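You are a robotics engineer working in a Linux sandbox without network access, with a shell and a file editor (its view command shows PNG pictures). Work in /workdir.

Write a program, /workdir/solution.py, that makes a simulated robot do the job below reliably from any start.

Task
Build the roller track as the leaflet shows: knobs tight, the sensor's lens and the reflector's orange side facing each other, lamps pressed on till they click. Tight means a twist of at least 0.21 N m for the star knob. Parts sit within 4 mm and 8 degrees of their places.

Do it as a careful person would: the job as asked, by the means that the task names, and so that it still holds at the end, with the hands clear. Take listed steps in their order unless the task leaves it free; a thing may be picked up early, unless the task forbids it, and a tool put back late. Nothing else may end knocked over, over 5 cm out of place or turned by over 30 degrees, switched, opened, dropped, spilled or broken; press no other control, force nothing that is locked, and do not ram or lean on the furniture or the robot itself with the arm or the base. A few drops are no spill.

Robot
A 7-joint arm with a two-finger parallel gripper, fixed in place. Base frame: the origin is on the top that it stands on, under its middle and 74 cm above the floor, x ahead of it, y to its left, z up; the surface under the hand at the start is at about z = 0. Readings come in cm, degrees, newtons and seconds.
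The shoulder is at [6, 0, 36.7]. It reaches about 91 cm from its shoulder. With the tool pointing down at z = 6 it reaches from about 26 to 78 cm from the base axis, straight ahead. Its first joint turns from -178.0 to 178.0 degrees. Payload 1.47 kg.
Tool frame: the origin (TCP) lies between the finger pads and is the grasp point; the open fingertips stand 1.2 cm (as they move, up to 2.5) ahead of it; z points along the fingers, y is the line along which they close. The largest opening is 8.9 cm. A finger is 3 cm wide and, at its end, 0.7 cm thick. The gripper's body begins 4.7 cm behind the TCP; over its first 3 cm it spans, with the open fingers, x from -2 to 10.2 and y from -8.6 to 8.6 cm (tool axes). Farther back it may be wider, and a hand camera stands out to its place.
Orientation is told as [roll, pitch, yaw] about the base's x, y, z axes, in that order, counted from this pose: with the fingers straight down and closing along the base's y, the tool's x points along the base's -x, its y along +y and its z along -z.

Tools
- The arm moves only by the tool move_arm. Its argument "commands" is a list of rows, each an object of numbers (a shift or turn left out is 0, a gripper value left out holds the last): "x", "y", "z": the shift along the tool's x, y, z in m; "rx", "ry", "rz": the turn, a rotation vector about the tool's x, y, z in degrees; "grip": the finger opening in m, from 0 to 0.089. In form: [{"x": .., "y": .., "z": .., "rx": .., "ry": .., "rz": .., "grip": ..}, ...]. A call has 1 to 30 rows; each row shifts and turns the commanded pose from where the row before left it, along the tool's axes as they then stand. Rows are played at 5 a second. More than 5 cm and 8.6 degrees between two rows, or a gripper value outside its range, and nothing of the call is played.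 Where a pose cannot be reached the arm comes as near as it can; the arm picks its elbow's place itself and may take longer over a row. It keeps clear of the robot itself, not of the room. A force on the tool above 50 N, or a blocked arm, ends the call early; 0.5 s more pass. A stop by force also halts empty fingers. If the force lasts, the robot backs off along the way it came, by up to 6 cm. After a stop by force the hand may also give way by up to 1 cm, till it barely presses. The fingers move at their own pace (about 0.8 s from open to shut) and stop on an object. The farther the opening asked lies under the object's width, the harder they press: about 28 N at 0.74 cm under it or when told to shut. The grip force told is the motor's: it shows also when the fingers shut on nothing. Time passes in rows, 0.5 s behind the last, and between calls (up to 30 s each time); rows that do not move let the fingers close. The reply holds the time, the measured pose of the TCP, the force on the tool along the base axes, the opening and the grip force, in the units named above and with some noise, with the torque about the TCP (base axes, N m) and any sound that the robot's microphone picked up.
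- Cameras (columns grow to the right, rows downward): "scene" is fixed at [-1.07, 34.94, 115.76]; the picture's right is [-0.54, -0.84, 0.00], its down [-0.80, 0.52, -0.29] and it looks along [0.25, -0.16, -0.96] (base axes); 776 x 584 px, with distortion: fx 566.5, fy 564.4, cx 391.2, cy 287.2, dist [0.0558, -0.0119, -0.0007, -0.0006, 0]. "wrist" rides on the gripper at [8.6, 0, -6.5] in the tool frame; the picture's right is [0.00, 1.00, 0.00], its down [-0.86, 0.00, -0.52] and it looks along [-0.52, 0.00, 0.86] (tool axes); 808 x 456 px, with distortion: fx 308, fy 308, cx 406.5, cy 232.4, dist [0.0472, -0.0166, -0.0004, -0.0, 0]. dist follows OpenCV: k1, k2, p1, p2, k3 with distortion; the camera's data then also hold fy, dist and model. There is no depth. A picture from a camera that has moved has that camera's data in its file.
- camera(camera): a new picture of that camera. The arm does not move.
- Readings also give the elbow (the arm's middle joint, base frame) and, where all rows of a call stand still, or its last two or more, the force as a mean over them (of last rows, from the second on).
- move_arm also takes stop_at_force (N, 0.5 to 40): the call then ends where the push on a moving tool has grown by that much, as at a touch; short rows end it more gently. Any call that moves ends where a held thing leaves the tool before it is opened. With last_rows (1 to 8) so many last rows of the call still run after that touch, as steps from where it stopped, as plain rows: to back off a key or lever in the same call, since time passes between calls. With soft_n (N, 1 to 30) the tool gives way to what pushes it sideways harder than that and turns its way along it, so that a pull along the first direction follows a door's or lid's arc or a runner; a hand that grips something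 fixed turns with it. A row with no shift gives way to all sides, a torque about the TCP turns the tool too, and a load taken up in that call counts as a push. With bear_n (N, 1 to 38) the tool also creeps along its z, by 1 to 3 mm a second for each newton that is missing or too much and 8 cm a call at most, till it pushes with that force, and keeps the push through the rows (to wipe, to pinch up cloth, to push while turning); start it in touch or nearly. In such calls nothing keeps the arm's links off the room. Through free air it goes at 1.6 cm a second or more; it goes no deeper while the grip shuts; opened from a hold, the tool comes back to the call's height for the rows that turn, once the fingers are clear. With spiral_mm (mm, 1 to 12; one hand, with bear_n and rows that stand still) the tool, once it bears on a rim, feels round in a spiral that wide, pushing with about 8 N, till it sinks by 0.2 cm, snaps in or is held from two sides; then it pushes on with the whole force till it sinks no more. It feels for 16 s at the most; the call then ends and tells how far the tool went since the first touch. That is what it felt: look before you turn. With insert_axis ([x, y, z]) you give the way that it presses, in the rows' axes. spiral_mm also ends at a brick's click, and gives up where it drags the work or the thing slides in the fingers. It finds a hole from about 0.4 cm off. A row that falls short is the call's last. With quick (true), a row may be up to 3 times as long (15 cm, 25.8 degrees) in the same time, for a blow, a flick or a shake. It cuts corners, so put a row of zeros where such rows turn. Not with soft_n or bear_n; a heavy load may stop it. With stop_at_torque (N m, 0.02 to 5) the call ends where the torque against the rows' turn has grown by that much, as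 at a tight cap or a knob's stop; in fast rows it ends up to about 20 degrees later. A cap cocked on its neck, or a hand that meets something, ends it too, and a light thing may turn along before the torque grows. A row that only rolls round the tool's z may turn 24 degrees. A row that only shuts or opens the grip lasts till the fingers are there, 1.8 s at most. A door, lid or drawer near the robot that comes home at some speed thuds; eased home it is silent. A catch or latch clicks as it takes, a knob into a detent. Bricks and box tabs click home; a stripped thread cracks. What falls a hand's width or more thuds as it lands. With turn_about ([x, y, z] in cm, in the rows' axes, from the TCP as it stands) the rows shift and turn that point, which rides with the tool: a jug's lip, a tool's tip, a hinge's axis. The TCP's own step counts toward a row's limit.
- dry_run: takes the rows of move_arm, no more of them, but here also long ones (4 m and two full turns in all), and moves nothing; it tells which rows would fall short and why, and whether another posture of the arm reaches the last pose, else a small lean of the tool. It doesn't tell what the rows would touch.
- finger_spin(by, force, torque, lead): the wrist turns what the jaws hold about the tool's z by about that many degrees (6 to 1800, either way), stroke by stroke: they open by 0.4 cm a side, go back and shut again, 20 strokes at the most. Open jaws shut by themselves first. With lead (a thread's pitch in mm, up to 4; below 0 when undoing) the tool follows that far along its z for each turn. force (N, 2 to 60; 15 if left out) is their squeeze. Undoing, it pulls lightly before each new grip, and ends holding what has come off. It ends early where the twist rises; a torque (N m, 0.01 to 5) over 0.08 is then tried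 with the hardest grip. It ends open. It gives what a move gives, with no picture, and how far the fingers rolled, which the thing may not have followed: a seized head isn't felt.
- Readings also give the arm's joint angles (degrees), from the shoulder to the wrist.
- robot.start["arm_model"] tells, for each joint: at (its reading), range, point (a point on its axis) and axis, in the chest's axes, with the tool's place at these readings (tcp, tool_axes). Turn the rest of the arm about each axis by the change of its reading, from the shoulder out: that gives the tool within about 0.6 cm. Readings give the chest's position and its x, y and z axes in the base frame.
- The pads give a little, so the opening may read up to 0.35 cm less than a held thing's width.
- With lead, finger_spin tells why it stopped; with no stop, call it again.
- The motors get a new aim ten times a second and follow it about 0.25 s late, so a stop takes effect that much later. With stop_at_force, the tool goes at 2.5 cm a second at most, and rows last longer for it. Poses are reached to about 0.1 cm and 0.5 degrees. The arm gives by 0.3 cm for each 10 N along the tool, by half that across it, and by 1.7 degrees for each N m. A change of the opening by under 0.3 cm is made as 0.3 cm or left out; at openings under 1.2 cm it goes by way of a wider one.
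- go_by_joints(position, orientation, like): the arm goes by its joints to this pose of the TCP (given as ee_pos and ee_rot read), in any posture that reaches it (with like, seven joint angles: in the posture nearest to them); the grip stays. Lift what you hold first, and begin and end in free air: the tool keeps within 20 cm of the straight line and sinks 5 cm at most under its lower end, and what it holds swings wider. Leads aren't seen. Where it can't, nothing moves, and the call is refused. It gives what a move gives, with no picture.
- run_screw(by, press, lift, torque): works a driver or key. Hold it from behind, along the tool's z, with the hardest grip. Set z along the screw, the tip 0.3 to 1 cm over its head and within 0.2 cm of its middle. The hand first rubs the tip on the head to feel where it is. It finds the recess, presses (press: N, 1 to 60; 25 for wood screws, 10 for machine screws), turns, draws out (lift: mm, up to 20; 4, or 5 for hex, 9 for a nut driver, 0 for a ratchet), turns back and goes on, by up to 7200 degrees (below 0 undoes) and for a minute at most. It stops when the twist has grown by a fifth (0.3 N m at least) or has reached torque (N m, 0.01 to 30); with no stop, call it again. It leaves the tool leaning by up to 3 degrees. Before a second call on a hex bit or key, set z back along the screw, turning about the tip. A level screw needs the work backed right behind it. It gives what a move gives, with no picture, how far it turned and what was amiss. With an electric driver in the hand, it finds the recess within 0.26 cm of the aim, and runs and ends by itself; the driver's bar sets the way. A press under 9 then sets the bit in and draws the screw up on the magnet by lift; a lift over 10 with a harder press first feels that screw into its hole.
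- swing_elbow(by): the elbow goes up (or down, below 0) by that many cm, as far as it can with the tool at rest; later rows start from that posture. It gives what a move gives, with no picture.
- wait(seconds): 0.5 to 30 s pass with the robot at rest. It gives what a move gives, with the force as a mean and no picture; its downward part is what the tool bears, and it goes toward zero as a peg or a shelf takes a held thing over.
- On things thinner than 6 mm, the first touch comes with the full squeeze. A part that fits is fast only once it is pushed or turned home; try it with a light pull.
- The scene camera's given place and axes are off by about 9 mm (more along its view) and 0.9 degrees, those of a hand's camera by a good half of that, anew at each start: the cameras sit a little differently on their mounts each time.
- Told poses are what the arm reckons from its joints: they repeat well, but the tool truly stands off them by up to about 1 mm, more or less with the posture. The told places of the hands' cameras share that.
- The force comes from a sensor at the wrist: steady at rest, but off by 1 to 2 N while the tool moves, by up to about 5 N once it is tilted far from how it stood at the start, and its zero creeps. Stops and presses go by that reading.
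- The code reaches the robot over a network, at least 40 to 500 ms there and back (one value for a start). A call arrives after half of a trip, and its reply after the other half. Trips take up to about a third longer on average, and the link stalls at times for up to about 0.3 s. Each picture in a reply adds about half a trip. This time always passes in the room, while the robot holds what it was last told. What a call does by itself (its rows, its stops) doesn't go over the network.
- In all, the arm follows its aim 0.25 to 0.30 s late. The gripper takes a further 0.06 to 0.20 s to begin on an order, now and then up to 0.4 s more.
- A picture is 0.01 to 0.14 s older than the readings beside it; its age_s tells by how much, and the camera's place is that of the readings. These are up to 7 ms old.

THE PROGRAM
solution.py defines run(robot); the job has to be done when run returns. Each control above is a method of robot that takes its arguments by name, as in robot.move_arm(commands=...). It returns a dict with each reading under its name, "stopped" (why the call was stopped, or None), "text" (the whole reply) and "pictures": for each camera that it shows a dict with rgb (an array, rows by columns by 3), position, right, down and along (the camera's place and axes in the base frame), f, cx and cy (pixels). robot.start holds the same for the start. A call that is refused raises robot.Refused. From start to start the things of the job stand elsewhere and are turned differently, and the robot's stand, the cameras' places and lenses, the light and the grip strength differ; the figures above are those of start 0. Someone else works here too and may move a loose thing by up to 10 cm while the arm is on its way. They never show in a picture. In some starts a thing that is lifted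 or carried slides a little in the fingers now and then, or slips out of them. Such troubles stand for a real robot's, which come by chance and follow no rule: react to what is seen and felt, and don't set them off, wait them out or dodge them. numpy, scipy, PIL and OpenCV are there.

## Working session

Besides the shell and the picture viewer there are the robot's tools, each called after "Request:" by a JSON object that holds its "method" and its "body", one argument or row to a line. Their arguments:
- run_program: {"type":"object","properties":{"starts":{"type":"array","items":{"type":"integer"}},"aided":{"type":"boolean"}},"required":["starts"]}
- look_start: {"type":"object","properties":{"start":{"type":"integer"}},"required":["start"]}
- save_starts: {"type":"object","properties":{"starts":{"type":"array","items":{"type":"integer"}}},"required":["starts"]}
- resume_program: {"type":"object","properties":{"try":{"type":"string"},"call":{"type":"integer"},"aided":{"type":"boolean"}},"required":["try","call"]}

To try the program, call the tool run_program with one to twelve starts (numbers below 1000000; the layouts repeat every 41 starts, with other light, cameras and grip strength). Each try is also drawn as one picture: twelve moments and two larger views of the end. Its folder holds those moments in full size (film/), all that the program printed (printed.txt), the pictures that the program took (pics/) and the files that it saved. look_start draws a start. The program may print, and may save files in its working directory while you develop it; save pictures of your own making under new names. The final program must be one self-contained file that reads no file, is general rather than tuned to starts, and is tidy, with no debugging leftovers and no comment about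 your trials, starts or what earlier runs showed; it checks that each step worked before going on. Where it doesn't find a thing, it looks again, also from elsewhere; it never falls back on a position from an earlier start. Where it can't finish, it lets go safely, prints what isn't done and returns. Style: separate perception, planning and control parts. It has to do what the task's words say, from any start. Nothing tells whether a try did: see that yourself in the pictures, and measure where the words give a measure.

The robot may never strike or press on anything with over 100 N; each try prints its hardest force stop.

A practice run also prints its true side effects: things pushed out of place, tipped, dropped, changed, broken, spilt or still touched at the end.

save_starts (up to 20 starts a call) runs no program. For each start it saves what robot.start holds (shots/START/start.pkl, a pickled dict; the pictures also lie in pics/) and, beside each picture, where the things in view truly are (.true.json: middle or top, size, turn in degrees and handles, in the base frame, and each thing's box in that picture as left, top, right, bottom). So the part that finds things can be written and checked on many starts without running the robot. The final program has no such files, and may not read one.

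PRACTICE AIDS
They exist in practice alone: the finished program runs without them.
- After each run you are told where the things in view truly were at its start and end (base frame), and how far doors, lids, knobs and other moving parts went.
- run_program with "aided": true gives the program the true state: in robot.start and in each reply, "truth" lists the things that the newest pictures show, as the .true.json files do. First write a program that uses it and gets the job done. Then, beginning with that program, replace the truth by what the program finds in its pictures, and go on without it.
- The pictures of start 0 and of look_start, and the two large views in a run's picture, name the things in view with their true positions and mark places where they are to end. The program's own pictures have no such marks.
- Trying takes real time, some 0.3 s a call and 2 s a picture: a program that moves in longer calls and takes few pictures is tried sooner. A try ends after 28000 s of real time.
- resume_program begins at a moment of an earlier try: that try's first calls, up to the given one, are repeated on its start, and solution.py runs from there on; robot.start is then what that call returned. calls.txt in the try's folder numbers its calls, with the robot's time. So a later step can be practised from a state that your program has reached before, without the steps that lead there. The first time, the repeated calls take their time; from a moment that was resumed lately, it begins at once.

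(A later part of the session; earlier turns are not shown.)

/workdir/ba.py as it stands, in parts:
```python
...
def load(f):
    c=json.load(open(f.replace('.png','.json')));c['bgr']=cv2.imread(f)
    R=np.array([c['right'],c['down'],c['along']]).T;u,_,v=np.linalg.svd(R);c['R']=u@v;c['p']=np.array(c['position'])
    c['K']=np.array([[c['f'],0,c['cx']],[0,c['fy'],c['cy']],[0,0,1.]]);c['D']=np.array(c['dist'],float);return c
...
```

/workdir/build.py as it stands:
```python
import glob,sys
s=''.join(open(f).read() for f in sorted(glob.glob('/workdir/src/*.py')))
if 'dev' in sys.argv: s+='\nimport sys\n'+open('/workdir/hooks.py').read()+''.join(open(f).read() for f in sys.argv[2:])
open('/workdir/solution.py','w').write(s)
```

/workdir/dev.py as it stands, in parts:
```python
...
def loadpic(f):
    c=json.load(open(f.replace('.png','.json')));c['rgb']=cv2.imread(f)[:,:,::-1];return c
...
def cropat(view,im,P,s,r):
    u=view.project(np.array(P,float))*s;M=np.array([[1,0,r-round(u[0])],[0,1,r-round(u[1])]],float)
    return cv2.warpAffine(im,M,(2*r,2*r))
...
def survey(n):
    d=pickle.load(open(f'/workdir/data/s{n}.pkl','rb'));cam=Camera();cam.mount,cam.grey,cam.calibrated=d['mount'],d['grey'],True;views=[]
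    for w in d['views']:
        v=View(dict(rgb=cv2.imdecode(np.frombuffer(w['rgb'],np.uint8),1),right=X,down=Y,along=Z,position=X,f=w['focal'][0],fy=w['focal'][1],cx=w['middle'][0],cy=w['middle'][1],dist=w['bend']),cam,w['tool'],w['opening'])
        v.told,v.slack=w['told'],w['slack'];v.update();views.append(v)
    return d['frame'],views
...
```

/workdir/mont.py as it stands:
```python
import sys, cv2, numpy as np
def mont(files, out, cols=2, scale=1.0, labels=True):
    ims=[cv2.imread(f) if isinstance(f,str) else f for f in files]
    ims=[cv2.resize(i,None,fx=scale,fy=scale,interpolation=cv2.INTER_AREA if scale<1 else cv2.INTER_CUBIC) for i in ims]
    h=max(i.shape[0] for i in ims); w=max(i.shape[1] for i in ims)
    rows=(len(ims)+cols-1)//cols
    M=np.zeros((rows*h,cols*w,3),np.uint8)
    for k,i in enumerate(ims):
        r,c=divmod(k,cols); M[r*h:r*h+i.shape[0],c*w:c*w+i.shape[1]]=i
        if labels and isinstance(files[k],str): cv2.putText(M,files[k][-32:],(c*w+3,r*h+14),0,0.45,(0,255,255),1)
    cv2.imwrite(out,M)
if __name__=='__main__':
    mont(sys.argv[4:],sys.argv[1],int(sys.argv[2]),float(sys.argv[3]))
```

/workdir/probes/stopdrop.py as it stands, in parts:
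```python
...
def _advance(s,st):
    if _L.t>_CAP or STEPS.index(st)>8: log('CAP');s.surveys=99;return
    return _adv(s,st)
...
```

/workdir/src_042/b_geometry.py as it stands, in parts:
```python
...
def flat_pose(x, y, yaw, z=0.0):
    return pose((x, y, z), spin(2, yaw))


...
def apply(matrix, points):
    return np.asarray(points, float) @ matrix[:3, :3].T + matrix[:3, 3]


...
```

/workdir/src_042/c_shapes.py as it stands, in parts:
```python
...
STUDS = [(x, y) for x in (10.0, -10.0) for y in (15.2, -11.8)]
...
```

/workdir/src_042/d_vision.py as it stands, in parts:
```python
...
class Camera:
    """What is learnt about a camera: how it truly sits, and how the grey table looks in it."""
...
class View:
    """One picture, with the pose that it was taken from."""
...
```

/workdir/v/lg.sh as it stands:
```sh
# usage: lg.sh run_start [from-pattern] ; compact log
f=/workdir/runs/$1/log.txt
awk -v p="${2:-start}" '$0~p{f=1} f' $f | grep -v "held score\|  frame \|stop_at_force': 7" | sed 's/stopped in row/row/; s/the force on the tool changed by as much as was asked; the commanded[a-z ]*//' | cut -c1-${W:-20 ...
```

View /workdir/v/end0.png

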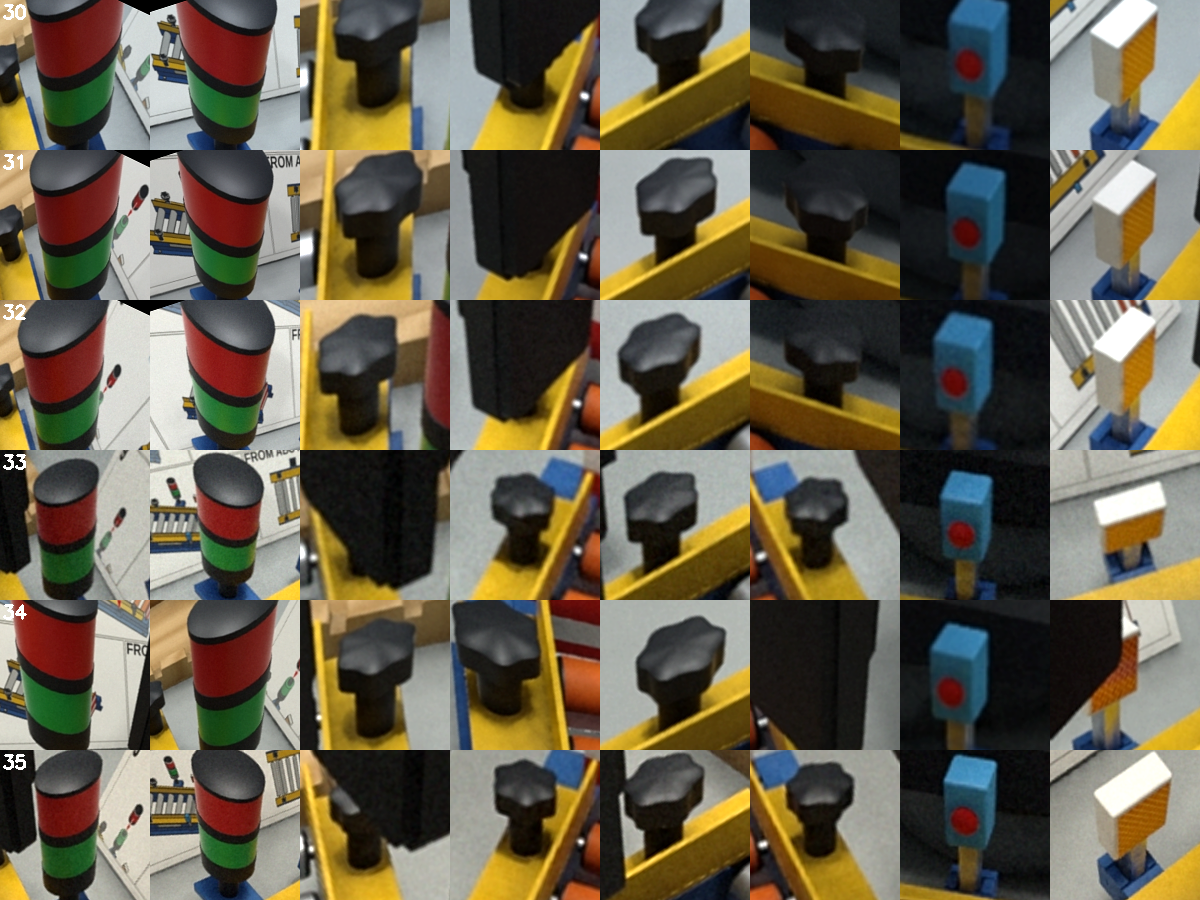

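View /workdir/v/end1.png

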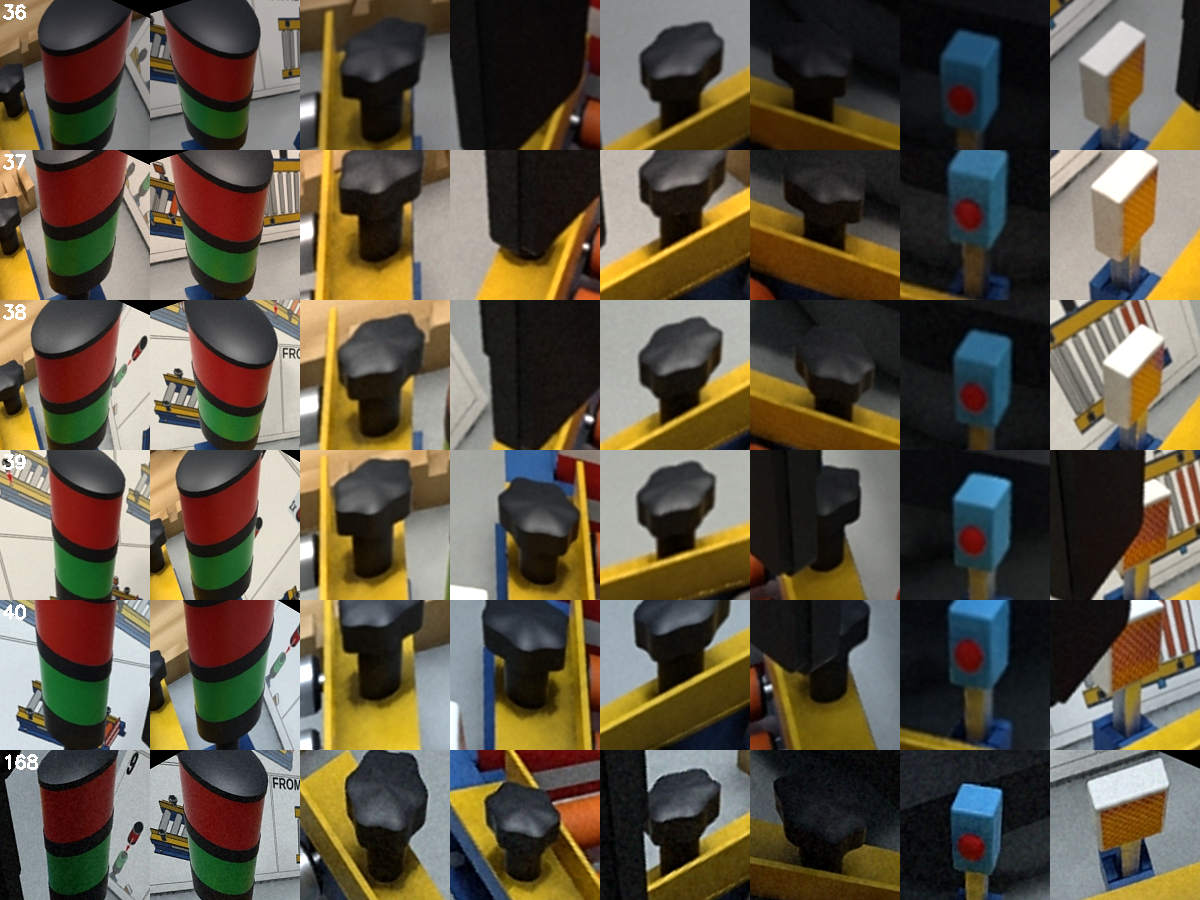

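```bash
cd /workdir; cat > v/t44.py <<'E'
from dev import *
import glob
F=flat_pose(32.5,9,0)
fs=sorted(glob.glob('runs/042_start38/pics/*_wrist.png'),key=lambda n:int(os.path.basename(n).split('_')[0]))
ims=[]
P=apply(F,(*STUDS[1],8.2))
for f in fs[-5:]:
    v=View(loadpic(f),Camera());im=cv2.convertScaleAbs(np.ascontiguousarray(v.rgb[:,:,::-1]),alpha=1.5);ims.append(cv2.resize(cropat(v,im,P,1,70),(240,240)))
cv2.imwrite('v/a.png',np.hstack(ims))
for f in fs[-75:]:
    c=json.load(open(f.replace('.png','.json')));print(os.path.basename(f)[:4],np.round(c['position'],0),np.round(c['along'],1),end=' | ')
E
./py v/t44.py; echo; cat runs/042_start38/pics/$(ls runs/042_start38/pics | grep json | tail -1); awk 'NR>560' runs/042_start38/calls.txt | awk '{printf "%s:%d:%s ", $1,$2,substr($4,1,2)}'
```

```text
510_ [ 43. -32.  11.] [-0.9 -0.  -0.3] | 520_ [  1. -41.  23.] [ 0.2 -0.2 -0.9] | 522_ [  2. -41.  21.] [ 0.2 -0.2 -1. ] | 524_ [  2. -41.  16.] [ 0.2 -0.2 -1. ] | 529_ [ -3. -36.  21.] [ 0.2 -0.2 -1. ] | 533_ [  3. -51.  21.] [-0.   0.5 -0.9] | 541_ [51. -3. 27.] [-0.5  0.  -0.9] | 543_ [51. -3. 24.] [-0.5 -0.  -0.9] | 545_ [51. -3. 20.] [-0.5 -0.  -0.9] | 555_ [50. -7. 27.] [-0.4  0.3 -0.9] | 562_ [ 29. -35.  19.] [-0.1 -0.3 -0.9] | 571_ [  3. -54.  12.] [-0.   0.9 -0.3] | 573_ [  3. -54.   9.] [-0.   0.9 -0.3] | 575_ [  3. -55.   4.] [ 0.   0.9 -0.3] | 580_ [  3. -60.  11.] [ 0.   0.9 -0.4] | 583_ [  3. -51.  20.] [-0.   0.5 -0.9] | 591_ [28. 31. 27.] [-0.3 -0.4 -0.9] | 594_ [28. 31. 24.] [-0.3 -0.4 -0.9] | 596_ [28. 31. 20.] [-0.3 -0.4 -0.9] | 605_ [23. 33. 27.] [-0.  -0.5 -0.9] | 611_ [ 49. -60.  12.] [ 0.2  0.9 -0.5] | 620_ [ -0. -40.  23.] [ 0.4 -0.3 -0.9] | 622_ [ -0. -40.  20.] [ 0.4 -0.3 -0.9] | 624_ [ -0. -40.  15.] [ 0.4 -0.3 -0.9] | 629_ [ -6. -35.  18.] [ 0.4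 -0.3 -0.9] | 636_ [  3. -51.  21.] [-0.   0.5 -0.9] | 644_ [31. -4. 27.] [-0.5  0.1 -0.9] | 646_ [31. -4. 24.] [-0.5  0.1 -0.9] | 648_ [31. -4. 20.] [-0.5  0.1 -0.9] | 658_ [30. -8. 27.] [-0.4  0.3 -0.9] | 664_ [ 42. -41.  20.] [ 0.1 -0.1 -1. ] | 671_ [ -4. -53.  12.] [ 0.5  0.9 -0.2] | 673_ [ -4. -53.   8.] [ 0.5  0.9 -0.1] | 675_ [ -4. -53.   3.] [ 0.5  0.9 -0.1] | 680_ [ -7. -58.   6.] [ 0.5  0.9 -0.1] | 683_ [ 17. -50.  15.] [-0.8  0.4 -0.5] | 694_ [  4. -43.  27.] [ 0.  0. -1.] | 696_ [ -9. -44.  23.] [ 0.5  0.1 -0.9] | 698_ [  4. -55.  23.] [ 0.   0.5 -0.9] | 703_ [ 17. -45.  23.] [-0.5  0.1 -0.9] | 706_ [ 10. -33.  24.] [-0.2 -0.4 -0.9] | 712_ [ 15. -45.  15.] [-0.8  0.3 -0.5] | 720_ [ -1. -45.  23.] [ 0.5  0.  -0.9] | 722_ [ -1. -45.  20.] [ 0.5 -0.  -0.9] | 726_ [ -0. -41.  23.] [ 0.4 -0.2 -0.9] | 728_ [ -0. -41.  20.] [ 0.4 -0.2 -0.9] | 736_ [  3. -42.  31.] [-0.  0. -1.] | 739_ [-10. -43.  28.] [ 0.5  0.  -0.9] | 741_ [  2. -55.  28.] [ 0.   0.5 -0.9] | 746_ [ 15. -45.  28.] [-0.5  0.1 -0.9] | 749_ [  8. -34.  37.] [-0.2 -0.2 -1. ] | 753_ [  1. -51.  23.] [ 0.2  0.5 -0.9] | 761_ [54.  5. 27.] [-0.5 -0.  -0.9] | 763_ [54.  5. 24.] [-0.5 -0.  -0.9] | 766_ [54.  5. 21.] [-0.5 -0.  -0.9] | 771_ [54.  5. 27.] [-0.5 -0.  -0.9] | 779_ [ 28. -54.  23.] [ 0.2  0.5 -0.9] | 787_ [29.  5. 27.] [-0.5  0.  -0.9] | 789_ [28.  5. 24.] [-0.5 -0.  -0.9] | 791_ [28.  5. 21.] [-0.5 -0.  -0.9] | 796_ [28.  5. 27.] [-0.5 -0.  -0.9] | 802_ [ 15. -43.  19.] [-0.2  0.5 -0.9] | 810_ [54. 18. 30.] [-0.5 -0.2 -0.9] | 812_ [54. 18. 27.] [-0.5 -0.2 -0.9] | 814_ [54. 18. 23.] [-0.5 -0.2 -0.9] | 822_ [54. 18. 29.] [-0.5 -0.2 -0.9] | 827_ [ 61. -33.  19.] [-0.4  0.3 -0.9] | 834_ [54. 18. 34.] [-0.5 -0.2 -0.9] | 836_ [54. 18. 31.] [-0.5 -0.2 -0.9] | 838_ [54. 18. 26.] [-0.5 -0.2 -0.9] | 844_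 [53. 18. 32.] [-0.5 -0.2 -0.9] | 847_ [33.  9. 46.] [-0.  0. -1.] | 849_ [43.  1. 27.] [-0.4  0.3 -0.9] | 851_ [45. 13. 27.] [-0.5 -0.2 -0.9] | 853_ [36. 21. 27.] [-0.1 -0.5 -0.9] | 
{"position": [36.16, 21.43, 27.42], "right": [0.9593, -0.2824, 0.0008], "down": [-0.2418, -0.8201, 0.5187], "along": [-0.1458, -0.4978, -0.855], "f": 308.0, "cx": 406.5, "cy": 232.4, "fy": 308.0, "dist": [0.0472, -0.0166, -0.0004, -0.0, 0], "model": "radial", "age_s": 0.032}561:1691:go 562:1691:ca 563:1696:mo 564:1697:mo 565:1701:mo 566:1703:go 567:1704:go 568:1706:go 569:1708:go 570:1710:go 571:1710:ca 572:1713:mo 573:1713:ca 574:1716:mo 575:1716:ca 576:1718:mo 577:1720:mo 578:1721:mo 579:1725:mo 580:1726:ca 581:1727:mo 582:1729:go 583:1731:go 584:1733:go 585:1735:go 586:1736:ca 587:1740:mo 588:1742:mo 589:1746:mo 590:1748:go 591:1750:go 592:1752:go 593:1754:go 594:1754:ca 595:1756:mo 596:1756:ca 597:1759:mo 598:1760:ca 599:1761:mo 600:1763:mo 601:1828:fi 602:1890:fi 603:1936:fi 604:1937:mo 605:1941:mo 606:1942:ca 607:1948:mo 608:1949:go 609:1951:go 610:1952:go 611:1954:go 612:1954:ca 613:1959:mo 614:1960:mo 615:1965:mo 616:1967:go 617:1968:go 618:1970:go 619:1971:ca 620:1973:mo 621:1973:ca 622:1976:mo 623:1976:ca 624:1978:mo 625:1980:mo 626:1981:mo 627:1985:mo 628:1985:ca 629:1989:mo 630:1992:go 631:1992:ca 632:1997:mo 633:1998:mo 634:2001:mo 635:2003:mo 636:2006:mo 637:2007:mo 638:2009:go 639:2011:go 640:2013:go 641:2016:go 642:2016:ca 643:2018:go 644:2018:ca 645:2020:go 646:2021:ca 647:2022:go 648:2024:go 649:2026:go 650:2027:go 651:2028:ca 652:2030:go 653:2032:go 654:2032:ca 655:2049:mo 656:2050:go 657:2052:go 658:2054:go 659:2054:ca 660:2059:mo 661:2060:mo 662:2065:mo 663:2066:go 664:2068:go 665:2069:go 666:2071:go 667:2071:ca 668:2073:mo 669:2074:ca 670:2075:mo 671:2078:mo 672:2081:go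 673:2082:ca 674:2084:mo 675:2084:ca 676:2086:mo 677:2087:mo 678:2088:mo 679:2093:mo 680:2094:mo 681:2096:go 682:2098:go 683:2098:ca 684:2100:go 685:2102:go 686:2102:ca 687:2104:go 688:2104:ca 689:2106:go 690:2108:go 691:2110:go 692:2111:go 693:2112:ca 694:2114:go 695:2116:go 696:2116:ca 697:2130:mo 698:2133:go 699:2134:go 700:2135:ca 701:2139:mo 702:2141:mo 703:2145:mo 704:2147:go 705:2149:go 706:2151:go 707:2152:go 708:2153:ca 709:2156:mo 710:2156:ca 711:2159:mo 712:2159:ca 713:2161:mo 714:2166:mo 715:2167:mo 716:2172:mo 717:2172:ca 718:2175:mo 719:2176:go 720:2178:go 721:2180:go 722:2182:go 723:2183:go 724:2185:go 725:2185:ca 726:2190:mo 727:2191:mo 728:2196:mo 729:2197:go 730:2199:go 731:2201:go 732:2202:go 733:2203:ca 734:2205:mo 735:2205:ca 736:2208:mo 737:2208:ca 738:2209:mo 739:2214:mo 740:2215:mo 741:2219:mo 742:2220:ca 743:2222:mo 744:2223:go 745:2225:go 746:2227:go 747:2229:go 748:2229:ca 749:2234:mo 750:2236:mo 751:2240:mo 752:2242:go 753:2245:go 754:2247:go 755:2249:go 756:2249:ca 757:2252:mo 758:2252:ca 759:2256:mo 760:2256:ca 761:2257:mo 762:2260:mo 763:2269:mo 764:2272:mo 765:2273:mo 766:2278:mo 767:2278:ca 768:2280:mo 769:2281:go 770:2283:go 771:2284:go 772:2284:ca 773:2289:mo 774:2290:mo 775:2295:mo 776:2296:go 777:2297:go 778:2299:go 779:2299:ca 780:2302:mo 781:2302:ca 782:2305:mo 783:2305:ca 784:2307:mo 785:2310:mo 786:2313:mo 787:2314:mo 788:2319:mo 789:2319:ca 790:2321:mo 791:2324:go 792:2324:ca 793:2326:go 794:2326:ca 795:2328:go 796:2328:ca 797:2330:go 798:2331:ca 799:2337:go 
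```

View /workdir/v/a.png

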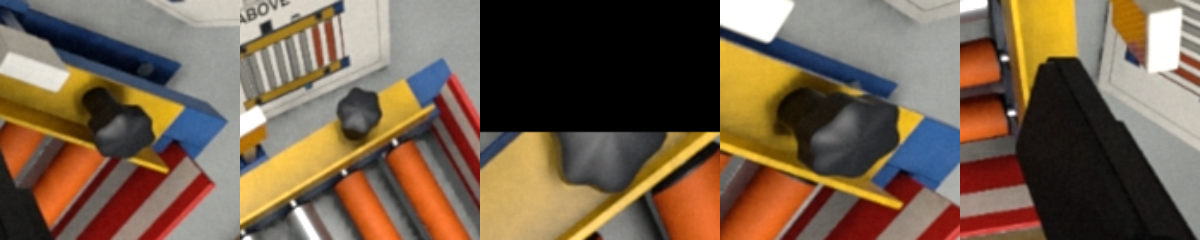

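View /workdir/runs/042_start38/film.png

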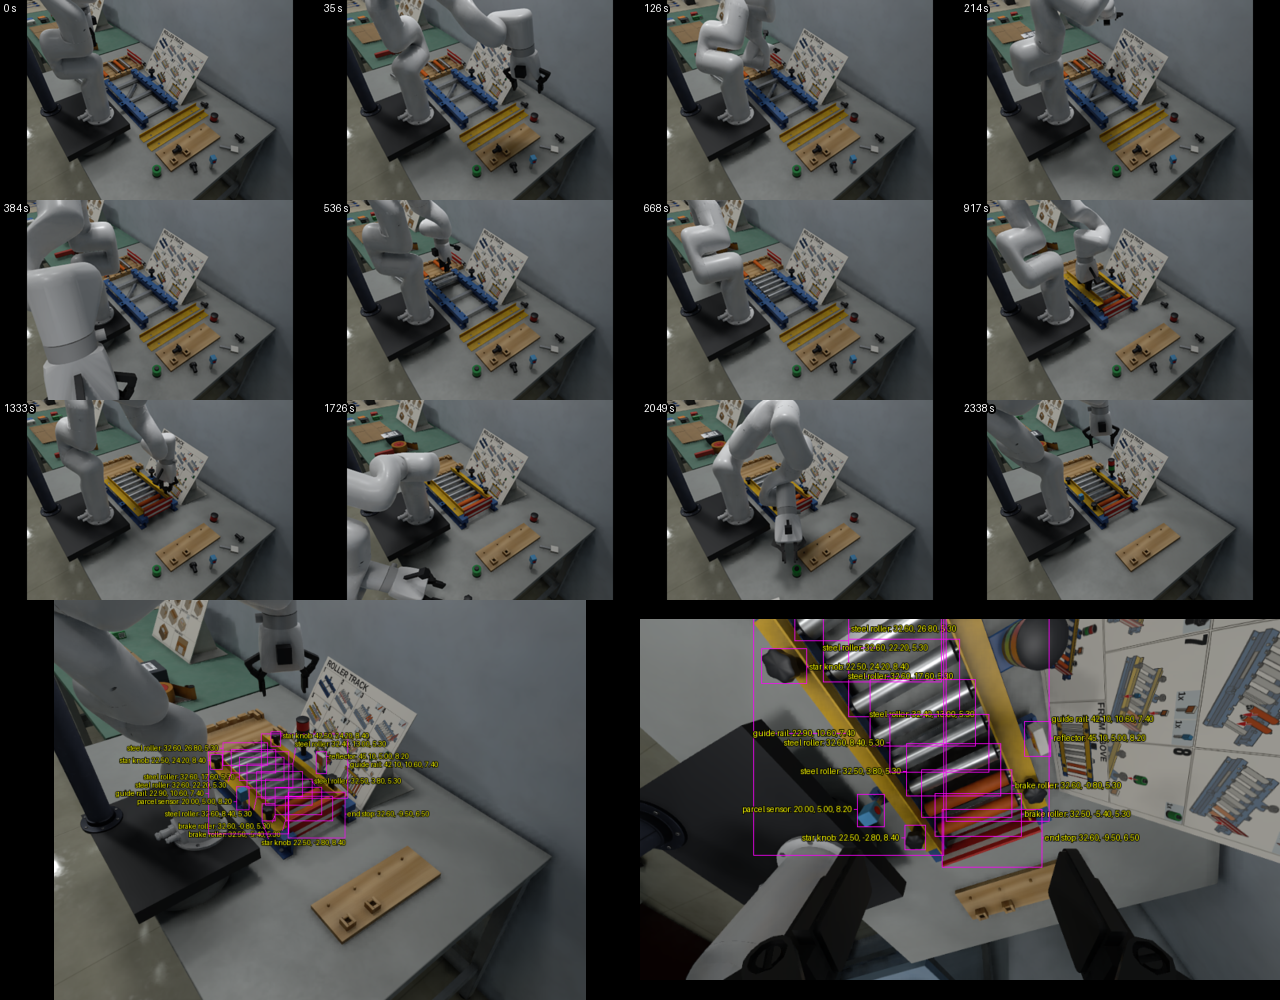

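```bash
cd /workdir; cmp solution.py final_042.py && echo same
sed -e 's/^_F=.*/_F=[(END_STOP,0,{71:0.06,73:0.12,75:0.2,78:0.03}.get(_START,0.1)),(RAIL,{71:0,73:1,75:0,78:1}.get(_START,0),{71:0.0,73:0.1,75:0.2,78:0.05}.get(_START,0.1))]/' -e 's/^_CAP=.*/_CAP=1500/' -e 's/STEPS.index(st)>8/STEPS.index(st)>10/' probes/stopdrop.py > probes/stopdrop2.py; python3 build.py dev probes/stopdrop2.py; head -6 probes/stopdrop2.py
```

```text
same

_START=int(os.getcwd().rsplit('start',1)[1]) if 'start' in os.getcwd() else -1
# (kind, which carry of that kind into the track, share of the way)
_F=[(END_STOP,0,{71:0.06,73:0.12,75:0.2,78:0.03}.get(_START,0.1)),(RAIL,{71:0,73:1,75:0,78:1}.get(_START,0),{71:0.0,73:0.1,75:0.2,78:0.05}.get(_START,0.1))]
_CAP=1500
_C=collections.Counter();_dl=Worker.deliver
```

Request:
{"method": "run_program", "body": {
  "starts": [71,73,75,78],
  "aided": true
}}

```text
start 71: the program ran to its end; ended at 1239 s after 645 calls; force stops 0; side effects: none; picture: runs/043_start71/film.png
truly, at the start (base frame, cm): steel roller middle [20.7, 47.4, 2.4], turned -5.0 degrees; steel roller middle [24.9, 47.0, 2.4], turned -5.0 degrees; steel roller middle [33.2, 46.3, 2.4], turned -5.0 degrees; steel roller middle [37.4, 45.9, 2.4], turned -5.0 degrees; steel roller middle [32.5, 28.1, 1.2], turned 94.0 degrees; steel roller middle [50.0, 44.8, 2.4], turned -5.0 degrees; brake roller middle [56.1, 46.0, 1.2], turned -4.0 degrees; end stop middle [53.3, 44.5, 4.3], turned -5.0 degrees; guide rail middle [33.9, -17.6, 1.2], turned 0.0 degrees; guide rail middle [36.5, -23.0, 1.2], turned 0.0 degrees; parcel sensor middle [26.8, -41.2, 4.0], turned -92.0 degrees; reflector middle [29.1, -11.1, 4.0], turned -67.0 degrees; star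 knob middle [21.0, -43.9, 1.5], turned 18.0 degrees; star knob middle [55.1, -31.0, 1.5], turned 75.0 degrees; star knob middle [48.2, 0.7, 1.5], turned -130.0 degrees; star knob middle [15.3, -39.2, 1.5], turned -131.0 degrees
truly, at the end (base frame, cm): steel roller middle [32.5, 8.5, 5.3], turned -90.0 degrees; steel roller middle [32.6, 13.0, 5.3], turned -90.0 degrees; steel roller middle [32.6, 22.2, 5.3], turned -90.0 degrees; steel roller middle [32.6, 17.7, 5.3], turned -90.0 degrees; steel roller middle [32.5, 26.8, 5.3], turned -90.0 degrees; steel roller middle [32.4, 3.8, 5.3], turned -90.0 degrees; brake roller middle [32.6, -0.8, 5.3], turned -90.0 degrees; brake roller middle [32.6, -5.4, 5.3], turned 90.0 degrees; end stop middle [32.6, -9.5, 6.5], turned 90.0 degrees; guide rail middle [42.0, 10.7, 7.4], turned 90.0 degrees; guide rail middle [23.0, 10.7, 7.4], turned -90.0 degrees; parcel sensor middle [26.8, -41.2, 4.0], turned -92.0 degrees; reflector middle [2.5, -42.0, 4.0], turned 180.0 degrees; star knob middle [21.0, -43.9, 1.5], turned 18.0 degrees; star knob middle [55.1, -31.0, 1.5], turned 75.0 degrees; star knob middle [48.2, 0.7, 1.5], turned -130.0 degrees
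Looking again: the steel roller slipped out of the fingers.
Looking again: the steel roller slipped out of the fingers.
Looking again: the fingers did not get to the brake roller.
Looking again: the end stop slipped out of the fingers.
Looking again: the fingers did not get to the end stop.
Looking again: the fingers did not get to the end stop.
Looking again: the fingers did not get to the end stop.
Looking again: the guide rail slipped out of the fingers.
Not done: star knob 1, star knob 2, star knob 3, star knob 4, reflector, sensor, green lamp, red lamp.

start 73: the program ran to its end; ended at 1417 s after 598 calls; force stops 0; side effects: track roller on the floor; picture: runs/043_start73/film.png
truly, at the start (base frame, cm): steel roller middle [10.4, 39.9, 1.2], turned 17.0 degrees; steel roller middle [22.3, 43.1, 2.4], turned -1.0 degrees; steel roller middle [30.7, 42.9, 2.4], turned -1.0 degrees; steel roller middle [34.9, 42.8, 2.4], turned -1.0 degrees; steel roller middle [43.3, 42.6, 2.4], turned -1.0 degrees; steel roller middle [61.4, 39.7, 1.2], turned -53.0 degrees; brake roller middle [26.5, 43.0, 2.4], turned -1.0 degrees; brake roller middle [39.1, 42.7, 2.4], turned -1.0 degrees; end stop middle [50.9, 42.4, 4.3], turned -1.0 degrees; guide rail middle [27.2, -17.4, 1.2], turned -2.0 degrees; guide rail middle [41.8, -23.9, 1.2], turned 1.0 degrees; reflector middle [27.4, -41.2, 4.0], turned -150.0 degrees; star knob middle [33.0, -35.9, 2.7], turned 72.0 degrees; star knob middle [43.9, -44.7, 1.5], turned -112.0 degrees; star knob middle [51.5, -35.1, 1.5], turned -55.0 degrees; signal lamp middle [31.8, -11.0, 2.1], turned -166.0 degrees
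truly, at the end (base frame, cm): steel roller middle [32.5, 17.6, 5.3], turned -90.0 degrees; steel roller middle [32.5, 26.9, 5.3], turned -90.0 degrees; steel roller middle [32.6, 22.2, 5.3], turned -90.0 degrees; steel roller middle [32.5, 13.0, 5.3], turned -90.0 degrees; steel roller middle [32.6, 8.4, 5.3], turned -90.0 degrees; brake roller middle [26.6, 43.0, 2.4], turned -1.0 degrees; brake roller middle [39.1, 42.7, 2.4], turned -1.0 degrees; end stop middle [50.9, 42.4, 4.3], turned -1.0 degrees; guide rail middle [27.2, -17.4, 1.2], turned -2.0 degrees; guide rail middle [41.8, -23.9, 1.2], turned 1.0 degrees; parcel sensor middle [12.6, -28.9, 4.0], turned 132.0 degrees; reflector middle [27.4, -41.2, 4.0], turned -150.0 degrees; star knob middle [22.1, -45.5, 1.5], turned 70.0 degrees; star knob middle [33.0, -35.9, 2.7], turned 72.0 degrees; star knob middle [43.9, -44.7, 1.5], turned -112.0 degrees; star knob middle [51.5, -35.1, 1.5], turned -55.0 degrees
Looking again: the steel roller slipped out of the fingers.
Looking again: the steel roller is not where it was.
Not done: roller 6, roller 7, roller 8, end stop, far guide rail, near guide rail, star knob 1, star knob 2, star knob 3, star knob 4, reflector, sensor, green lamp, red lamp.

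start 75: the program ran to its end; ended at 1304 s after 590 calls; force stops 0; side effects: none; picture: runs/043_start75/film.png
truly, at the start (base frame, cm): steel roller middle [21.7, 55.1, 2.4], turned -7.0 degrees; steel roller middle [25.9, 54.6, 2.4], turned -7.0 degrees; steel roller middle [34.2, 53.6, 2.4], turned -7.0 degrees; steel roller middle [46.7, 52.0, 2.4], turned -7.0 degrees; steel roller middle [60.5, 47.3, 1.2], turned -170.0 degrees; brake roller middle [30.0, 54.1, 2.4], turned -7.0 degrees; brake roller middle [34.0, 35.5, 1.3], turned -94.0 degrees; end stop middle [54.3, 51.1, 4.3], turned -7.0 degrees; guide rail middle [43.2, -11.2, 1.2], turned 4.0 degrees; guide rail middle [35.5, -17.9, 1.2], turned 0.0 degrees; parcel sensor middle [25.5, -35.7, 4.0], turned -168.0 degrees; reflector middle [12.7, -26.4, 4.0], turned -112.0 degrees; star knob middle [25.7, -5.7, 1.5], turned -176.0 degrees; star knob middle [45.8, -31.8, 2.7], turned 149.0 degrees; star knob middle [48.6, -2.5, 1.5], turned -67.0 degrees; star knob middle [32.7, -36.0, 1.5], turned -102.0 degrees
truly, at the end (base frame, cm): steel roller middle [32.6, 13.4, 5.3], turned -90.0 degrees; steel roller middle [32.6, 18.0, 5.3], turned -90.0 degrees; steel roller middle [32.5, 31.8, 5.3], turned -90.0 degrees; steel roller middle [32.6, 27.2, 5.3], turned 90.0 degrees; steel roller middle [32.6, 22.6, 5.3], turned -90.0 degrees; steel roller middle [32.7, 8.8, 5.3], turned 90.0 degrees; brake roller middle [32.4, -0.3, 5.3], turned -90.0 degrees; brake roller middle [32.6, 4.2, 5.3], turned -90.0 degrees; end stop middle [33.3, -4.7, 6.6], turned -90.0 degrees; guide rail middle [23.0, 15.6, 7.4], turned -90.0 degrees; guide rail middle [42.1, 15.8, 7.4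], turned 90.0 degrees; parcel sensor middle [25.5, -35.7, 4.0], turned -168.0 degrees; reflector middle [12.7, -26.4, 4.0], turned -112.0 degrees; star knob middle [5.5, -36.9, 1.5], turned 30.0 degrees; star knob middle [47.7, -34.3, 1.9], turned -39.0 degrees; star knob middle [48.6, -2.5, 1.5], turned -67.0 degrees
Looking again: the end stop slipped out of the fingers.
Looking again: the fingers did not close on the end stop.
Looking again: the fingers did not close on the end stop.
Looking again: the guide rail slipped out of the fingers.
Looking again: the star knob is not where it was.
Looking again: the guide rail does not sit as it should.
Looking again: the guide rail does not sit as it should.
Looking again: the guide rail does not sit as it should.
Not done: star knob 1, star knob 2, star knob 3, star knob 4, reflector, sensor, green lamp, red lamp.

start 78: the program ran to its end; ended at 880 s after 395 calls; force stops 0; side effects: none; picture: runs/043_start78/film.png
truly, at the start (base frame, cm): steel roller middle [4.3, 31.6, 1.2], turned -40.0 degrees; steel roller middle [16.2, 42.5, 2.4], turned 5.0 degrees; steel roller middle [24.6, 43.2, 2.4], turned 5.0 degrees; steel roller middle [28.8, 43.6, 2.4], turned 5.0 degrees; steel roller middle [37.2, 44.3, 2.4], turned 5.0 degrees; steel roller middle [41.4, 44.7, 2.4], turned 5.0 degrees; brake roller middle [20.4, 42.9, 2.4], turned 5.0 degrees; brake roller middle [51.9, 44.7, 1.3], turned 7.0 degrees; end stop middle [44.7, 45.0, 4.3], turned 5.0 degrees; guide rail middle [31.7, -16.4, 1.2], turned -3.0 degrees; guide rail middle [35.5, -22.9, 1.2], turned 0.0 degrees; parcel sensor middle [29.5, -27.7, 5.2], turned -178.0 degrees; reflector middle [39.4, -37.5, 5.2], turned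 -73.0 degrees; star knob middle [24.5, -44.0, 1.5], turned 31.0 degrees; star knob middle [43.2, -44.7, 1.5], turned -141.0 degrees; star knob middle [18.7, -32.9, 2.7], turned 130.0 degrees
truly, at the end (base frame, cm): steel roller middle [32.5, 8.4, 5.3], turned -90.0 degrees; steel roller middle [32.6, 3.8, 5.3], turned -90.0 degrees; steel roller middle [32.5, 22.2, 5.3], turned -90.0 degrees; steel roller middle [32.6, 26.8, 5.3], turned -90.0 degrees; steel roller middle [32.6, 17.6, 5.3], turned -90.0 degrees; steel roller middle [32.5, 13.0, 5.3], turned -90.0 degrees; brake roller middle [32.6, -0.8, 5.3], turned -90.0 degrees; brake roller middle [32.6, -5.4, 5.3], turned -90.0 degrees; end stop middle [32.7, -9.6, 6.5], turned 90.0 degrees; guide rail middle [42.1, 10.8, 7.4], turned 90.0 degrees; guide rail middle [23.1, 10.8, 7.4], turned -90.0 degrees; parcel sensor middle [29.5, -27.7, 5.2], turned -178.0 degrees; reflector middle [39.4, -37.5, 5.2], turned -73.0 degrees; star knob middle [24.5, -44.0, 1.5], turned 31.0 degrees; star knob middle [43.2, -44.7, 1.5], turned -141.0 degrees; star knob middle [18.7, -32.9, 2.7], turned 130.0 degrees
Looking again: the end stop slipped out of the fingers.
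Looking again: the guide rail slipped out of the fingers.
Not done: star knob 1, star knob 2, star knob 3, star knob 4, reflector, sensor, green lamp, red lamp.
```

```bash
cd /workdir; cp final_042.py solution.py; for s in 71 73 75 78; do echo "=== $s"; W=170 bash v/lg.sh 043_start$s "FAULT" | grep -v "look_again\|ADVANCE" | head -48; done
```

```text
=== 71
   729 #357    FAULT injected end stop [21.95 31.74 17.12]
   730 #358        move_arm {} [21.92 31.76 17.08] w 2.41 F [0.8, 0.0, 0.4] None ['heard: thud'] [] 
   733 #360  SETBACK the end stop slipped out of the fingers  []
   749 #373    search 5 views cpu 4.33 [('end stop', [27.2, 32.1, 0.2], 0.0, 0.71)]  []
   749 #373   MOVE end stop at [27.2 32.1  0.2] -> [ 9. 28.  3.] lean 0,0 cost 4.3,0.2,13.7 op 8.2,8.8 ways 2
   763 #377    refit approach end stop score 0.6 moved [0.05 0.43] err [ 0.01 -0.05  0.03]
   771 #380        move_arm {'stop_at_force': 6} [27.28 32.13  1.69] w 7.58 F [0.9, -0.1, 1.7] row 6: [] [] 
   773 #381    grasped w 6.99
   790 #391    lowered, above 0.25
   796 #394    refit as_left end stop score 0.62 moved [0.07 0.32] err [-0.   -0.09 -0.  ]
   796 #394   MOVE end stop at [ 9.4 28.1  3. ] -> end stop lean 56,25 cost 6.8,14.3,1.4 op 2.5,2.2 ways 2
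   803 #398    refit approach end stop score 0.82 moved [0.18 1.62] err [-0.13  0.03  0.02]
   804 #399  SETBACK the fingers did not get to the end stop  [('end stop', array([ 9.3, 28.2,  3. ]))]
   824 #413    search 5 views cpu 0.86 [('end stop', [9.4, 28.1, 3.0], 0.0, 0.78)]  []
   824 #413   MOVE end stop at [ 9.4 28.1  3. ] -> end stop lean 56,25 cost 6.8,19.3,1.4 op 2.5,2.2 ways 2
   837 #420    refit approach end stop score 0.83 moved [0.12 1.35] err [-0.08  0.01  0.03]
   838 #421  SETBACK the fingers did not get to the end stop  [('end stop', array([ 9.3, 28.1,  3. ]))]
   862 #440    search 5 views cpu 1.03 [('end stop', [9.4, 28.1, 3.0], 0.0, 0.79)]  []
   862 #440   MOVE end stop at [ 9.4 28.1  3. ] -> end stop lean 56,25 cost 6.8,24.3,1.4 op 2.5,2.2 ways 2
   875 #447    refit approach end stop score 0.81 moved [0.13 1.34] err [-0.05  0.04  0.03]
   876 #448  SETBACK the fingers did not get to the end stop  [('end stop', array([ 9.4, 28.2,  3. ]))]
   901 #467    search 5 views cpu 0.85 [('end stop', [9.4, 28.0, 3.0], 0.0, 0.78)]  []
   901 #467   MOVE end stop at [ 9.4 28.   3. ] -> [ 4. 29.  3.] lean 0,0 cost 4.0,0.2,13.7 op 8.8,8.8 ways 2
   911 #471    refit approach end stop score 0.64 moved [0.05 0.59] err [-0.04 -0.1   0.04]
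   920 #475    grasped w 6.96
   935 #484    lowered, above 0.04
   941 #487    refit as_left end stop score 0.57 moved [0.07 0.65] err [ 0.03 -0.01  0.04]
   941 #487  SURVEY
   971 #514    search 12 views cpu 3.24 [('guide rail', [4.1, -32.0, 1.2], 0.99, 0.68), ('guide rail', [1.4, -26.6, 1.2], 1.0, 0.6), ('end stop', [4.4, 28.5, 3.0], -0.0, 
   971 #514    search 12 views cpu 0.42 []  []
   971 #514   MOVE end stop at [ 4.4 28.5  3. ] -> end stop lean 56,25 cost 6.8,14.3,1.4 op 2.5,2.2 ways 2
   993 #521    refit approach end stop score 0.85 moved [0.14 1.29] err [0.05 0.1  0.03]
   999 #523    grasped w 0.96
  1018 #535    lowered, above 2.53
  1023 #536        move_arm {'bear_n': 10, 'spiral_mm': 4} [  1.73 -18.46  12.22] w 0.41 F [0.5, 0.1, 0.4] row 2: it sank and bears again, or is held from two sides; the 
  1028 #539    refit as_left end stop score 0.52 moved [0.17 0.77] err [-0.96 -0.08 -0.1 ]
  1039 #548    DISPLACED ['end stop']
  1039 #548    search 4 views cpu 4.03 [] MISSING ['end stop']
  1039 #548    search 4 views cpu 9.04 [('end stop', [0.7, -18.6, 6.6], 0.92, 0.86)]  []
  1039 #548   MOVE end stop at [  0.7 -18.6   6.6] -> end stop lean 22,0 cost 0.0,2.8,0.5 op 2.2,2.2 ways 2
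  1061 #552    refit approach end stop score 0.74 moved [0.09 0.4 ] err [-0.06  0.01  0.01]
  1067 #554    grasped w 0.41
  1092 #566    lowered, above -0.04
  1098 #569    refit as_left end stop score 0.99 moved [0.09 0.17] err [-0.07 -0.13  0.  ]
  1113 #580   MOVE guide rail at [  1.4 -26.6   1.2] -> far guide rail lean 4,0 cost 0.3,0.5,1.1 op 2.1,2.1 ways 2
  1118 #583    refit approach guide rail score 0.64 moved [0.04 0.55] err [ 0.01 -0.02  0.05]
  1124 #585    grasped w 0.33
  1130 #587    FAULT injected guide rail [  6.89 -25.05  12.19]
=== 73
=== 75
   601 #264    FAULT injected end stop [24.37 25.01 18.83]
   603 #265        move_arm {} [24.29 25.09 18.69] w 2.41 F [0.2, -0.4, -0.1] None ['heard: thud'] [] 
   606 #267  SETBACK the end stop slipped out of the fingers  []
   628 #280    search 5 views cpu 5.55 [('end stop', [23.3, 24.7, 2.4], -0.59, 0.61)]  []
   628 #280   MOVE end stop at [23.3 24.7  2.4] -> [ 2. 48.  3.] lean 36,0 cost 11.4,6.2,15.3 op 8.8,8.8 ways 2
   642 #284    refit approach end stop score 0.6 moved [0.13 0.77] err [-0.07  0.14  0.15]
   655 #289  SETBACK the fingers did not close on the end stop  [('end stop', array([23.2, 24.8,  2.4]))]
   682 #304    search 5 views cpu 3.03 [('end stop', [22.3, 24.3, 1.8], 0.39, 0.61)]  []
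   682 #304   MOVE end stop at [22.3 24.3  1.8] -> [ 2. 48.  3.] lean 23,0 cost 11.4,3.5,15.3 op 8.2,8.8 ways 2
   694 #308    refit approach end stop score 0.61 moved [0.11 0.21] err [0.1  0.04 0.08]
   707 #313  SETBACK the fingers did not close on the end stop  [('end stop', array([22.4, 24.4,  1.8]))]
   735 #328    search 5 views cpu 2.69 [('end stop', [21.7, 24.8, 0.2], -0.0, 0.64)]  []
   735 #328   MOVE end stop at [21.7 24.8  0.2] -> [12. 47.  3.] lean 0,0 cost 11.4,2.4,14.9 op 7.8,8.8 ways 2
   746 #332    refit approach end stop score 0.54 moved [0.04 0.08] err [0.1  0.01 0.01]
   758 #336    grasped w 7.0
   778 #346    lowered, above 0.16
   784 #349    refit as_left end stop score 0.55 moved [0.07 0.33] err [0.1  0.07 0.03]
   784 #349   MOVE end stop at [12.1 46.7  3. ] -> end stop lean 52,0 cost 3.3,13.7,0.6 op 2.5,2.2 ways 2
   791 #353    refit approach end stop score 0.83 moved [0.15 1.53] err [ 0.01 -0.06  0.05]
   798 #355    grasped w 1.06
   827 #369    lowered, above 1.39
   831 #370        move_arm {'bear_n': 10, 'spiral_mm': 4} [ -0.39 -18.59  10.79] w 0.4 F [-0.2, 0.0, 0.9] row 2: it sank and bears again, or is held from two sides; the 
   837 #373    refit as_left end stop score 0.77 moved [0.16 0.12] err [-0.7   0.04 -0.1 ]
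   866 #390   MOVE guide rail at [ 10.7 -25.3   1.2] -> far guide rail lean 0,0 cost 0.3,0.3,1.0 op 2.1,2.1 ways 2
   872 #393    refit approach guide rail score 0.92 moved [0.06 0.17] err [ 0.08 -0.08 -0.01]
   879 #395    grasped w 0.26
   886 #397    FAULT injected guide rail [ 21.05 -37.87  27.1 ]
   887 #398        move_arm {} [ 20.97 -37.76  26.98] w 2.28 F [0.4, -0.3, -0.1] None ['heard: thud'] [] 
   891 #400  SETBACK the guide rail slipped out of the fingers  []
   911 #413    search 5 views cpu 12.51 [('guide rail', [16.0, -42.9, 2.9], 0.0, 0.71)]  []
   911 #413   MOVE guide rail at [  3.  -32.    1.2] -> far guide rail lean 0,0 cost 0.3,0.4,1.0 op 2.1,2.1 ways 2
   929 #416    refit approach guide rail score 0.91 moved [0.04 0.11] err [ 0.09 -0.08 -0.  ]
   929 #416    refit strays star knob score 0.0 moved [0.07 0.08] 
   929 #416  SETBACK the star knob is not where it was  [('star knob', array([ 13.4, -45.8,   2.7]))]
   948 #428    search 5 views cpu 0.85 [('star knob', [15.1, -48.3, 1.8], -0.16, 0.72)]  []
   948 #428   MOVE guide rail at [  3.  -32.    1.2] -> far guide rail lean 0,0 cost 0.3,0.4,1.0 op 2.1,2.1 ways 2
   956 #432    refit approach guide rail score 0.87 moved [0.01 0.11] err [ 0.1  -0.07  0.  ]
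   963 #434    grasped w 0.26
   987 #444    lowered, above 0.06
   993 #447    refit as_left guide rail score 0.93 moved [0.11 0.24] err [ 0.08 -0.06 -0.01]
   993 #447   MOVE guide rail at [ 16.  -42.9   2.9] -> [ 12. -28.   2.] lean 0,45 cost 4.3,0.3,9.3 op 2.1,2.1 ways 2
  1000 #451    refit approach guide rail score 0.95 moved [0.04 0.44] err [ 0.11  0.   -0.08]
  1008 #453    grasped w 0.26
  1026 #463    lowered, above -0.1
  1032 #466    refit as_left guide rail score 0.14 moved [0.05 1.23] err [0.02 1.79 0.88]
  1032 #466  SETBACK the guide rail does not sit as it should  [('guide rail', array([ 12. , -27. ,   2.1]))]
  1061 #483    search 5 views cpu 2.34 [('guide rail', [12.1, -28.7, 1.2], 1.0, 0.92)]  []
  1061 #483   MOVE guide rail at [ 12.1 -28.7   1.2] -> near guide rail lean 0,0 cost 0.3,1.3,1.3 op 2.1,2.1 ways 2
=== 78
   562 #250    FAULT injected end stop [13.49 33.43 15.63]
   566 #253  SETBACK the end stop slipped out of the fingers  []
   588 #266    search 5 views cpu 5.34 [('end stop', [19.1, 34.1, 0.2], -0.0, 0.56)]  []
   588 #266    search 5 views cpu 9.31 [('end stop', [19.1, 34.1, 0.2], -0.0, 0.56)]  []
   588 #266   MOVE end stop at [19.1 34.1  0.2] -> [ 2. 26.  3.] lean 0,0 cost 4.3,0.2,12.8 op 8.2,8.8 ways 2
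   611 #270    refit approach end stop score 0.52 moved [0.02 0.1 ] err [-0.02 -0.06 -0.02]
   620 #273        move_arm {'stop_at_force': 6} [19.11 34.11  1.62] w 7.57 F [1.2, 0.0, 0.2] row 6: [] [] 
   622 #274    grasped w 6.99
   640 #283    lowered, above 0.15
   646 #286    refit as_left end stop score 0.59 moved [0.06 0.64] err [-0.01 -0.01  0.04]
   646 #286   MOVE end stop at [ 2.3 26.3  3. ] -> end stop lean 52,0 cost 4.1,13.7,0.8 op 2.5,2.2 ways 2
   652 #289    refit approach end stop score 0.83 moved [0.2  1.97] err [-0.11  0.16  0.06]
   659 #291    grasped w 1.08
   685 #303    lowered, above 0.22
   691 #306    refit as_left end stop score 0.84 moved [0.15 0.49] err [-0.03  0.06  0.  ]
   714 #319   MOVE guide rail at [ -0.7 -25.4   1.2] -> far guide rail lean 12,12 cost 5.2,1.7,0.6 op 1.4,2.1 ways 2
   720 #322    refit approach guide rail score 0.83 moved [0.12 0.26] err [-0.03 -0.   -0.01]
   728 #324    grasped w 0.29
   749 #334    lowered, above 0.02
   755 #337    refit as_left guide rail score 0.86 moved [0.05 0.08] err [-0.11 -0.04 -0.01]
   755 #337   MOVE guide rail at [  3.  -32.1   1.1] -> near guide rail lean 8,0 cost 0.3,1.4,2.3 op 2.1,2.1 ways 2
   769 #344    refit approach guide rail score 0.52 moved [0.27 0.67] err [-0.21 -0.06 -0.09]
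   776 #346    grasped w 0.33
   783 #348    FAULT injected guide rail [  8.46 -30.72  14.85]
   788 #351  SETBACK the guide rail slipped out of the fingers  []
   813 #367    search 5 views cpu 2.62 [('guide rail', [3.6, -30.4, 1.2], 1.0, 0.78)]  []
   813 #367   MOVE guide rail at [  3.6 -30.4   1.2] -> near guide rail lean 0,0 cost 0.3,1.2,2.3 op 2.1,2.1 ways 2
   829 #373    refit approach guide rail score 0.77 moved [0.01 0.23] err [-0.04  0.    0.  ]
   836 #375    grasped w 0.29
   861 #386    lowered, above 1.11
   868 #387        move_arm {'bear_n': 10, 'spiral_mm': 4} [-7.83 -3.86  9.33] w 0.29 F [0.9, 1.2, 0.1] row 2: it sank and bears again, or is held from two sides; the com
   874 #390    refit as_left guide rail score 0.85 moved [0.05 0.17] err [-0.06 -0.12 -0.01]
   874 #390  CAP
   880 #392  END frame [32.49  9.01  0.01] 0.09
```

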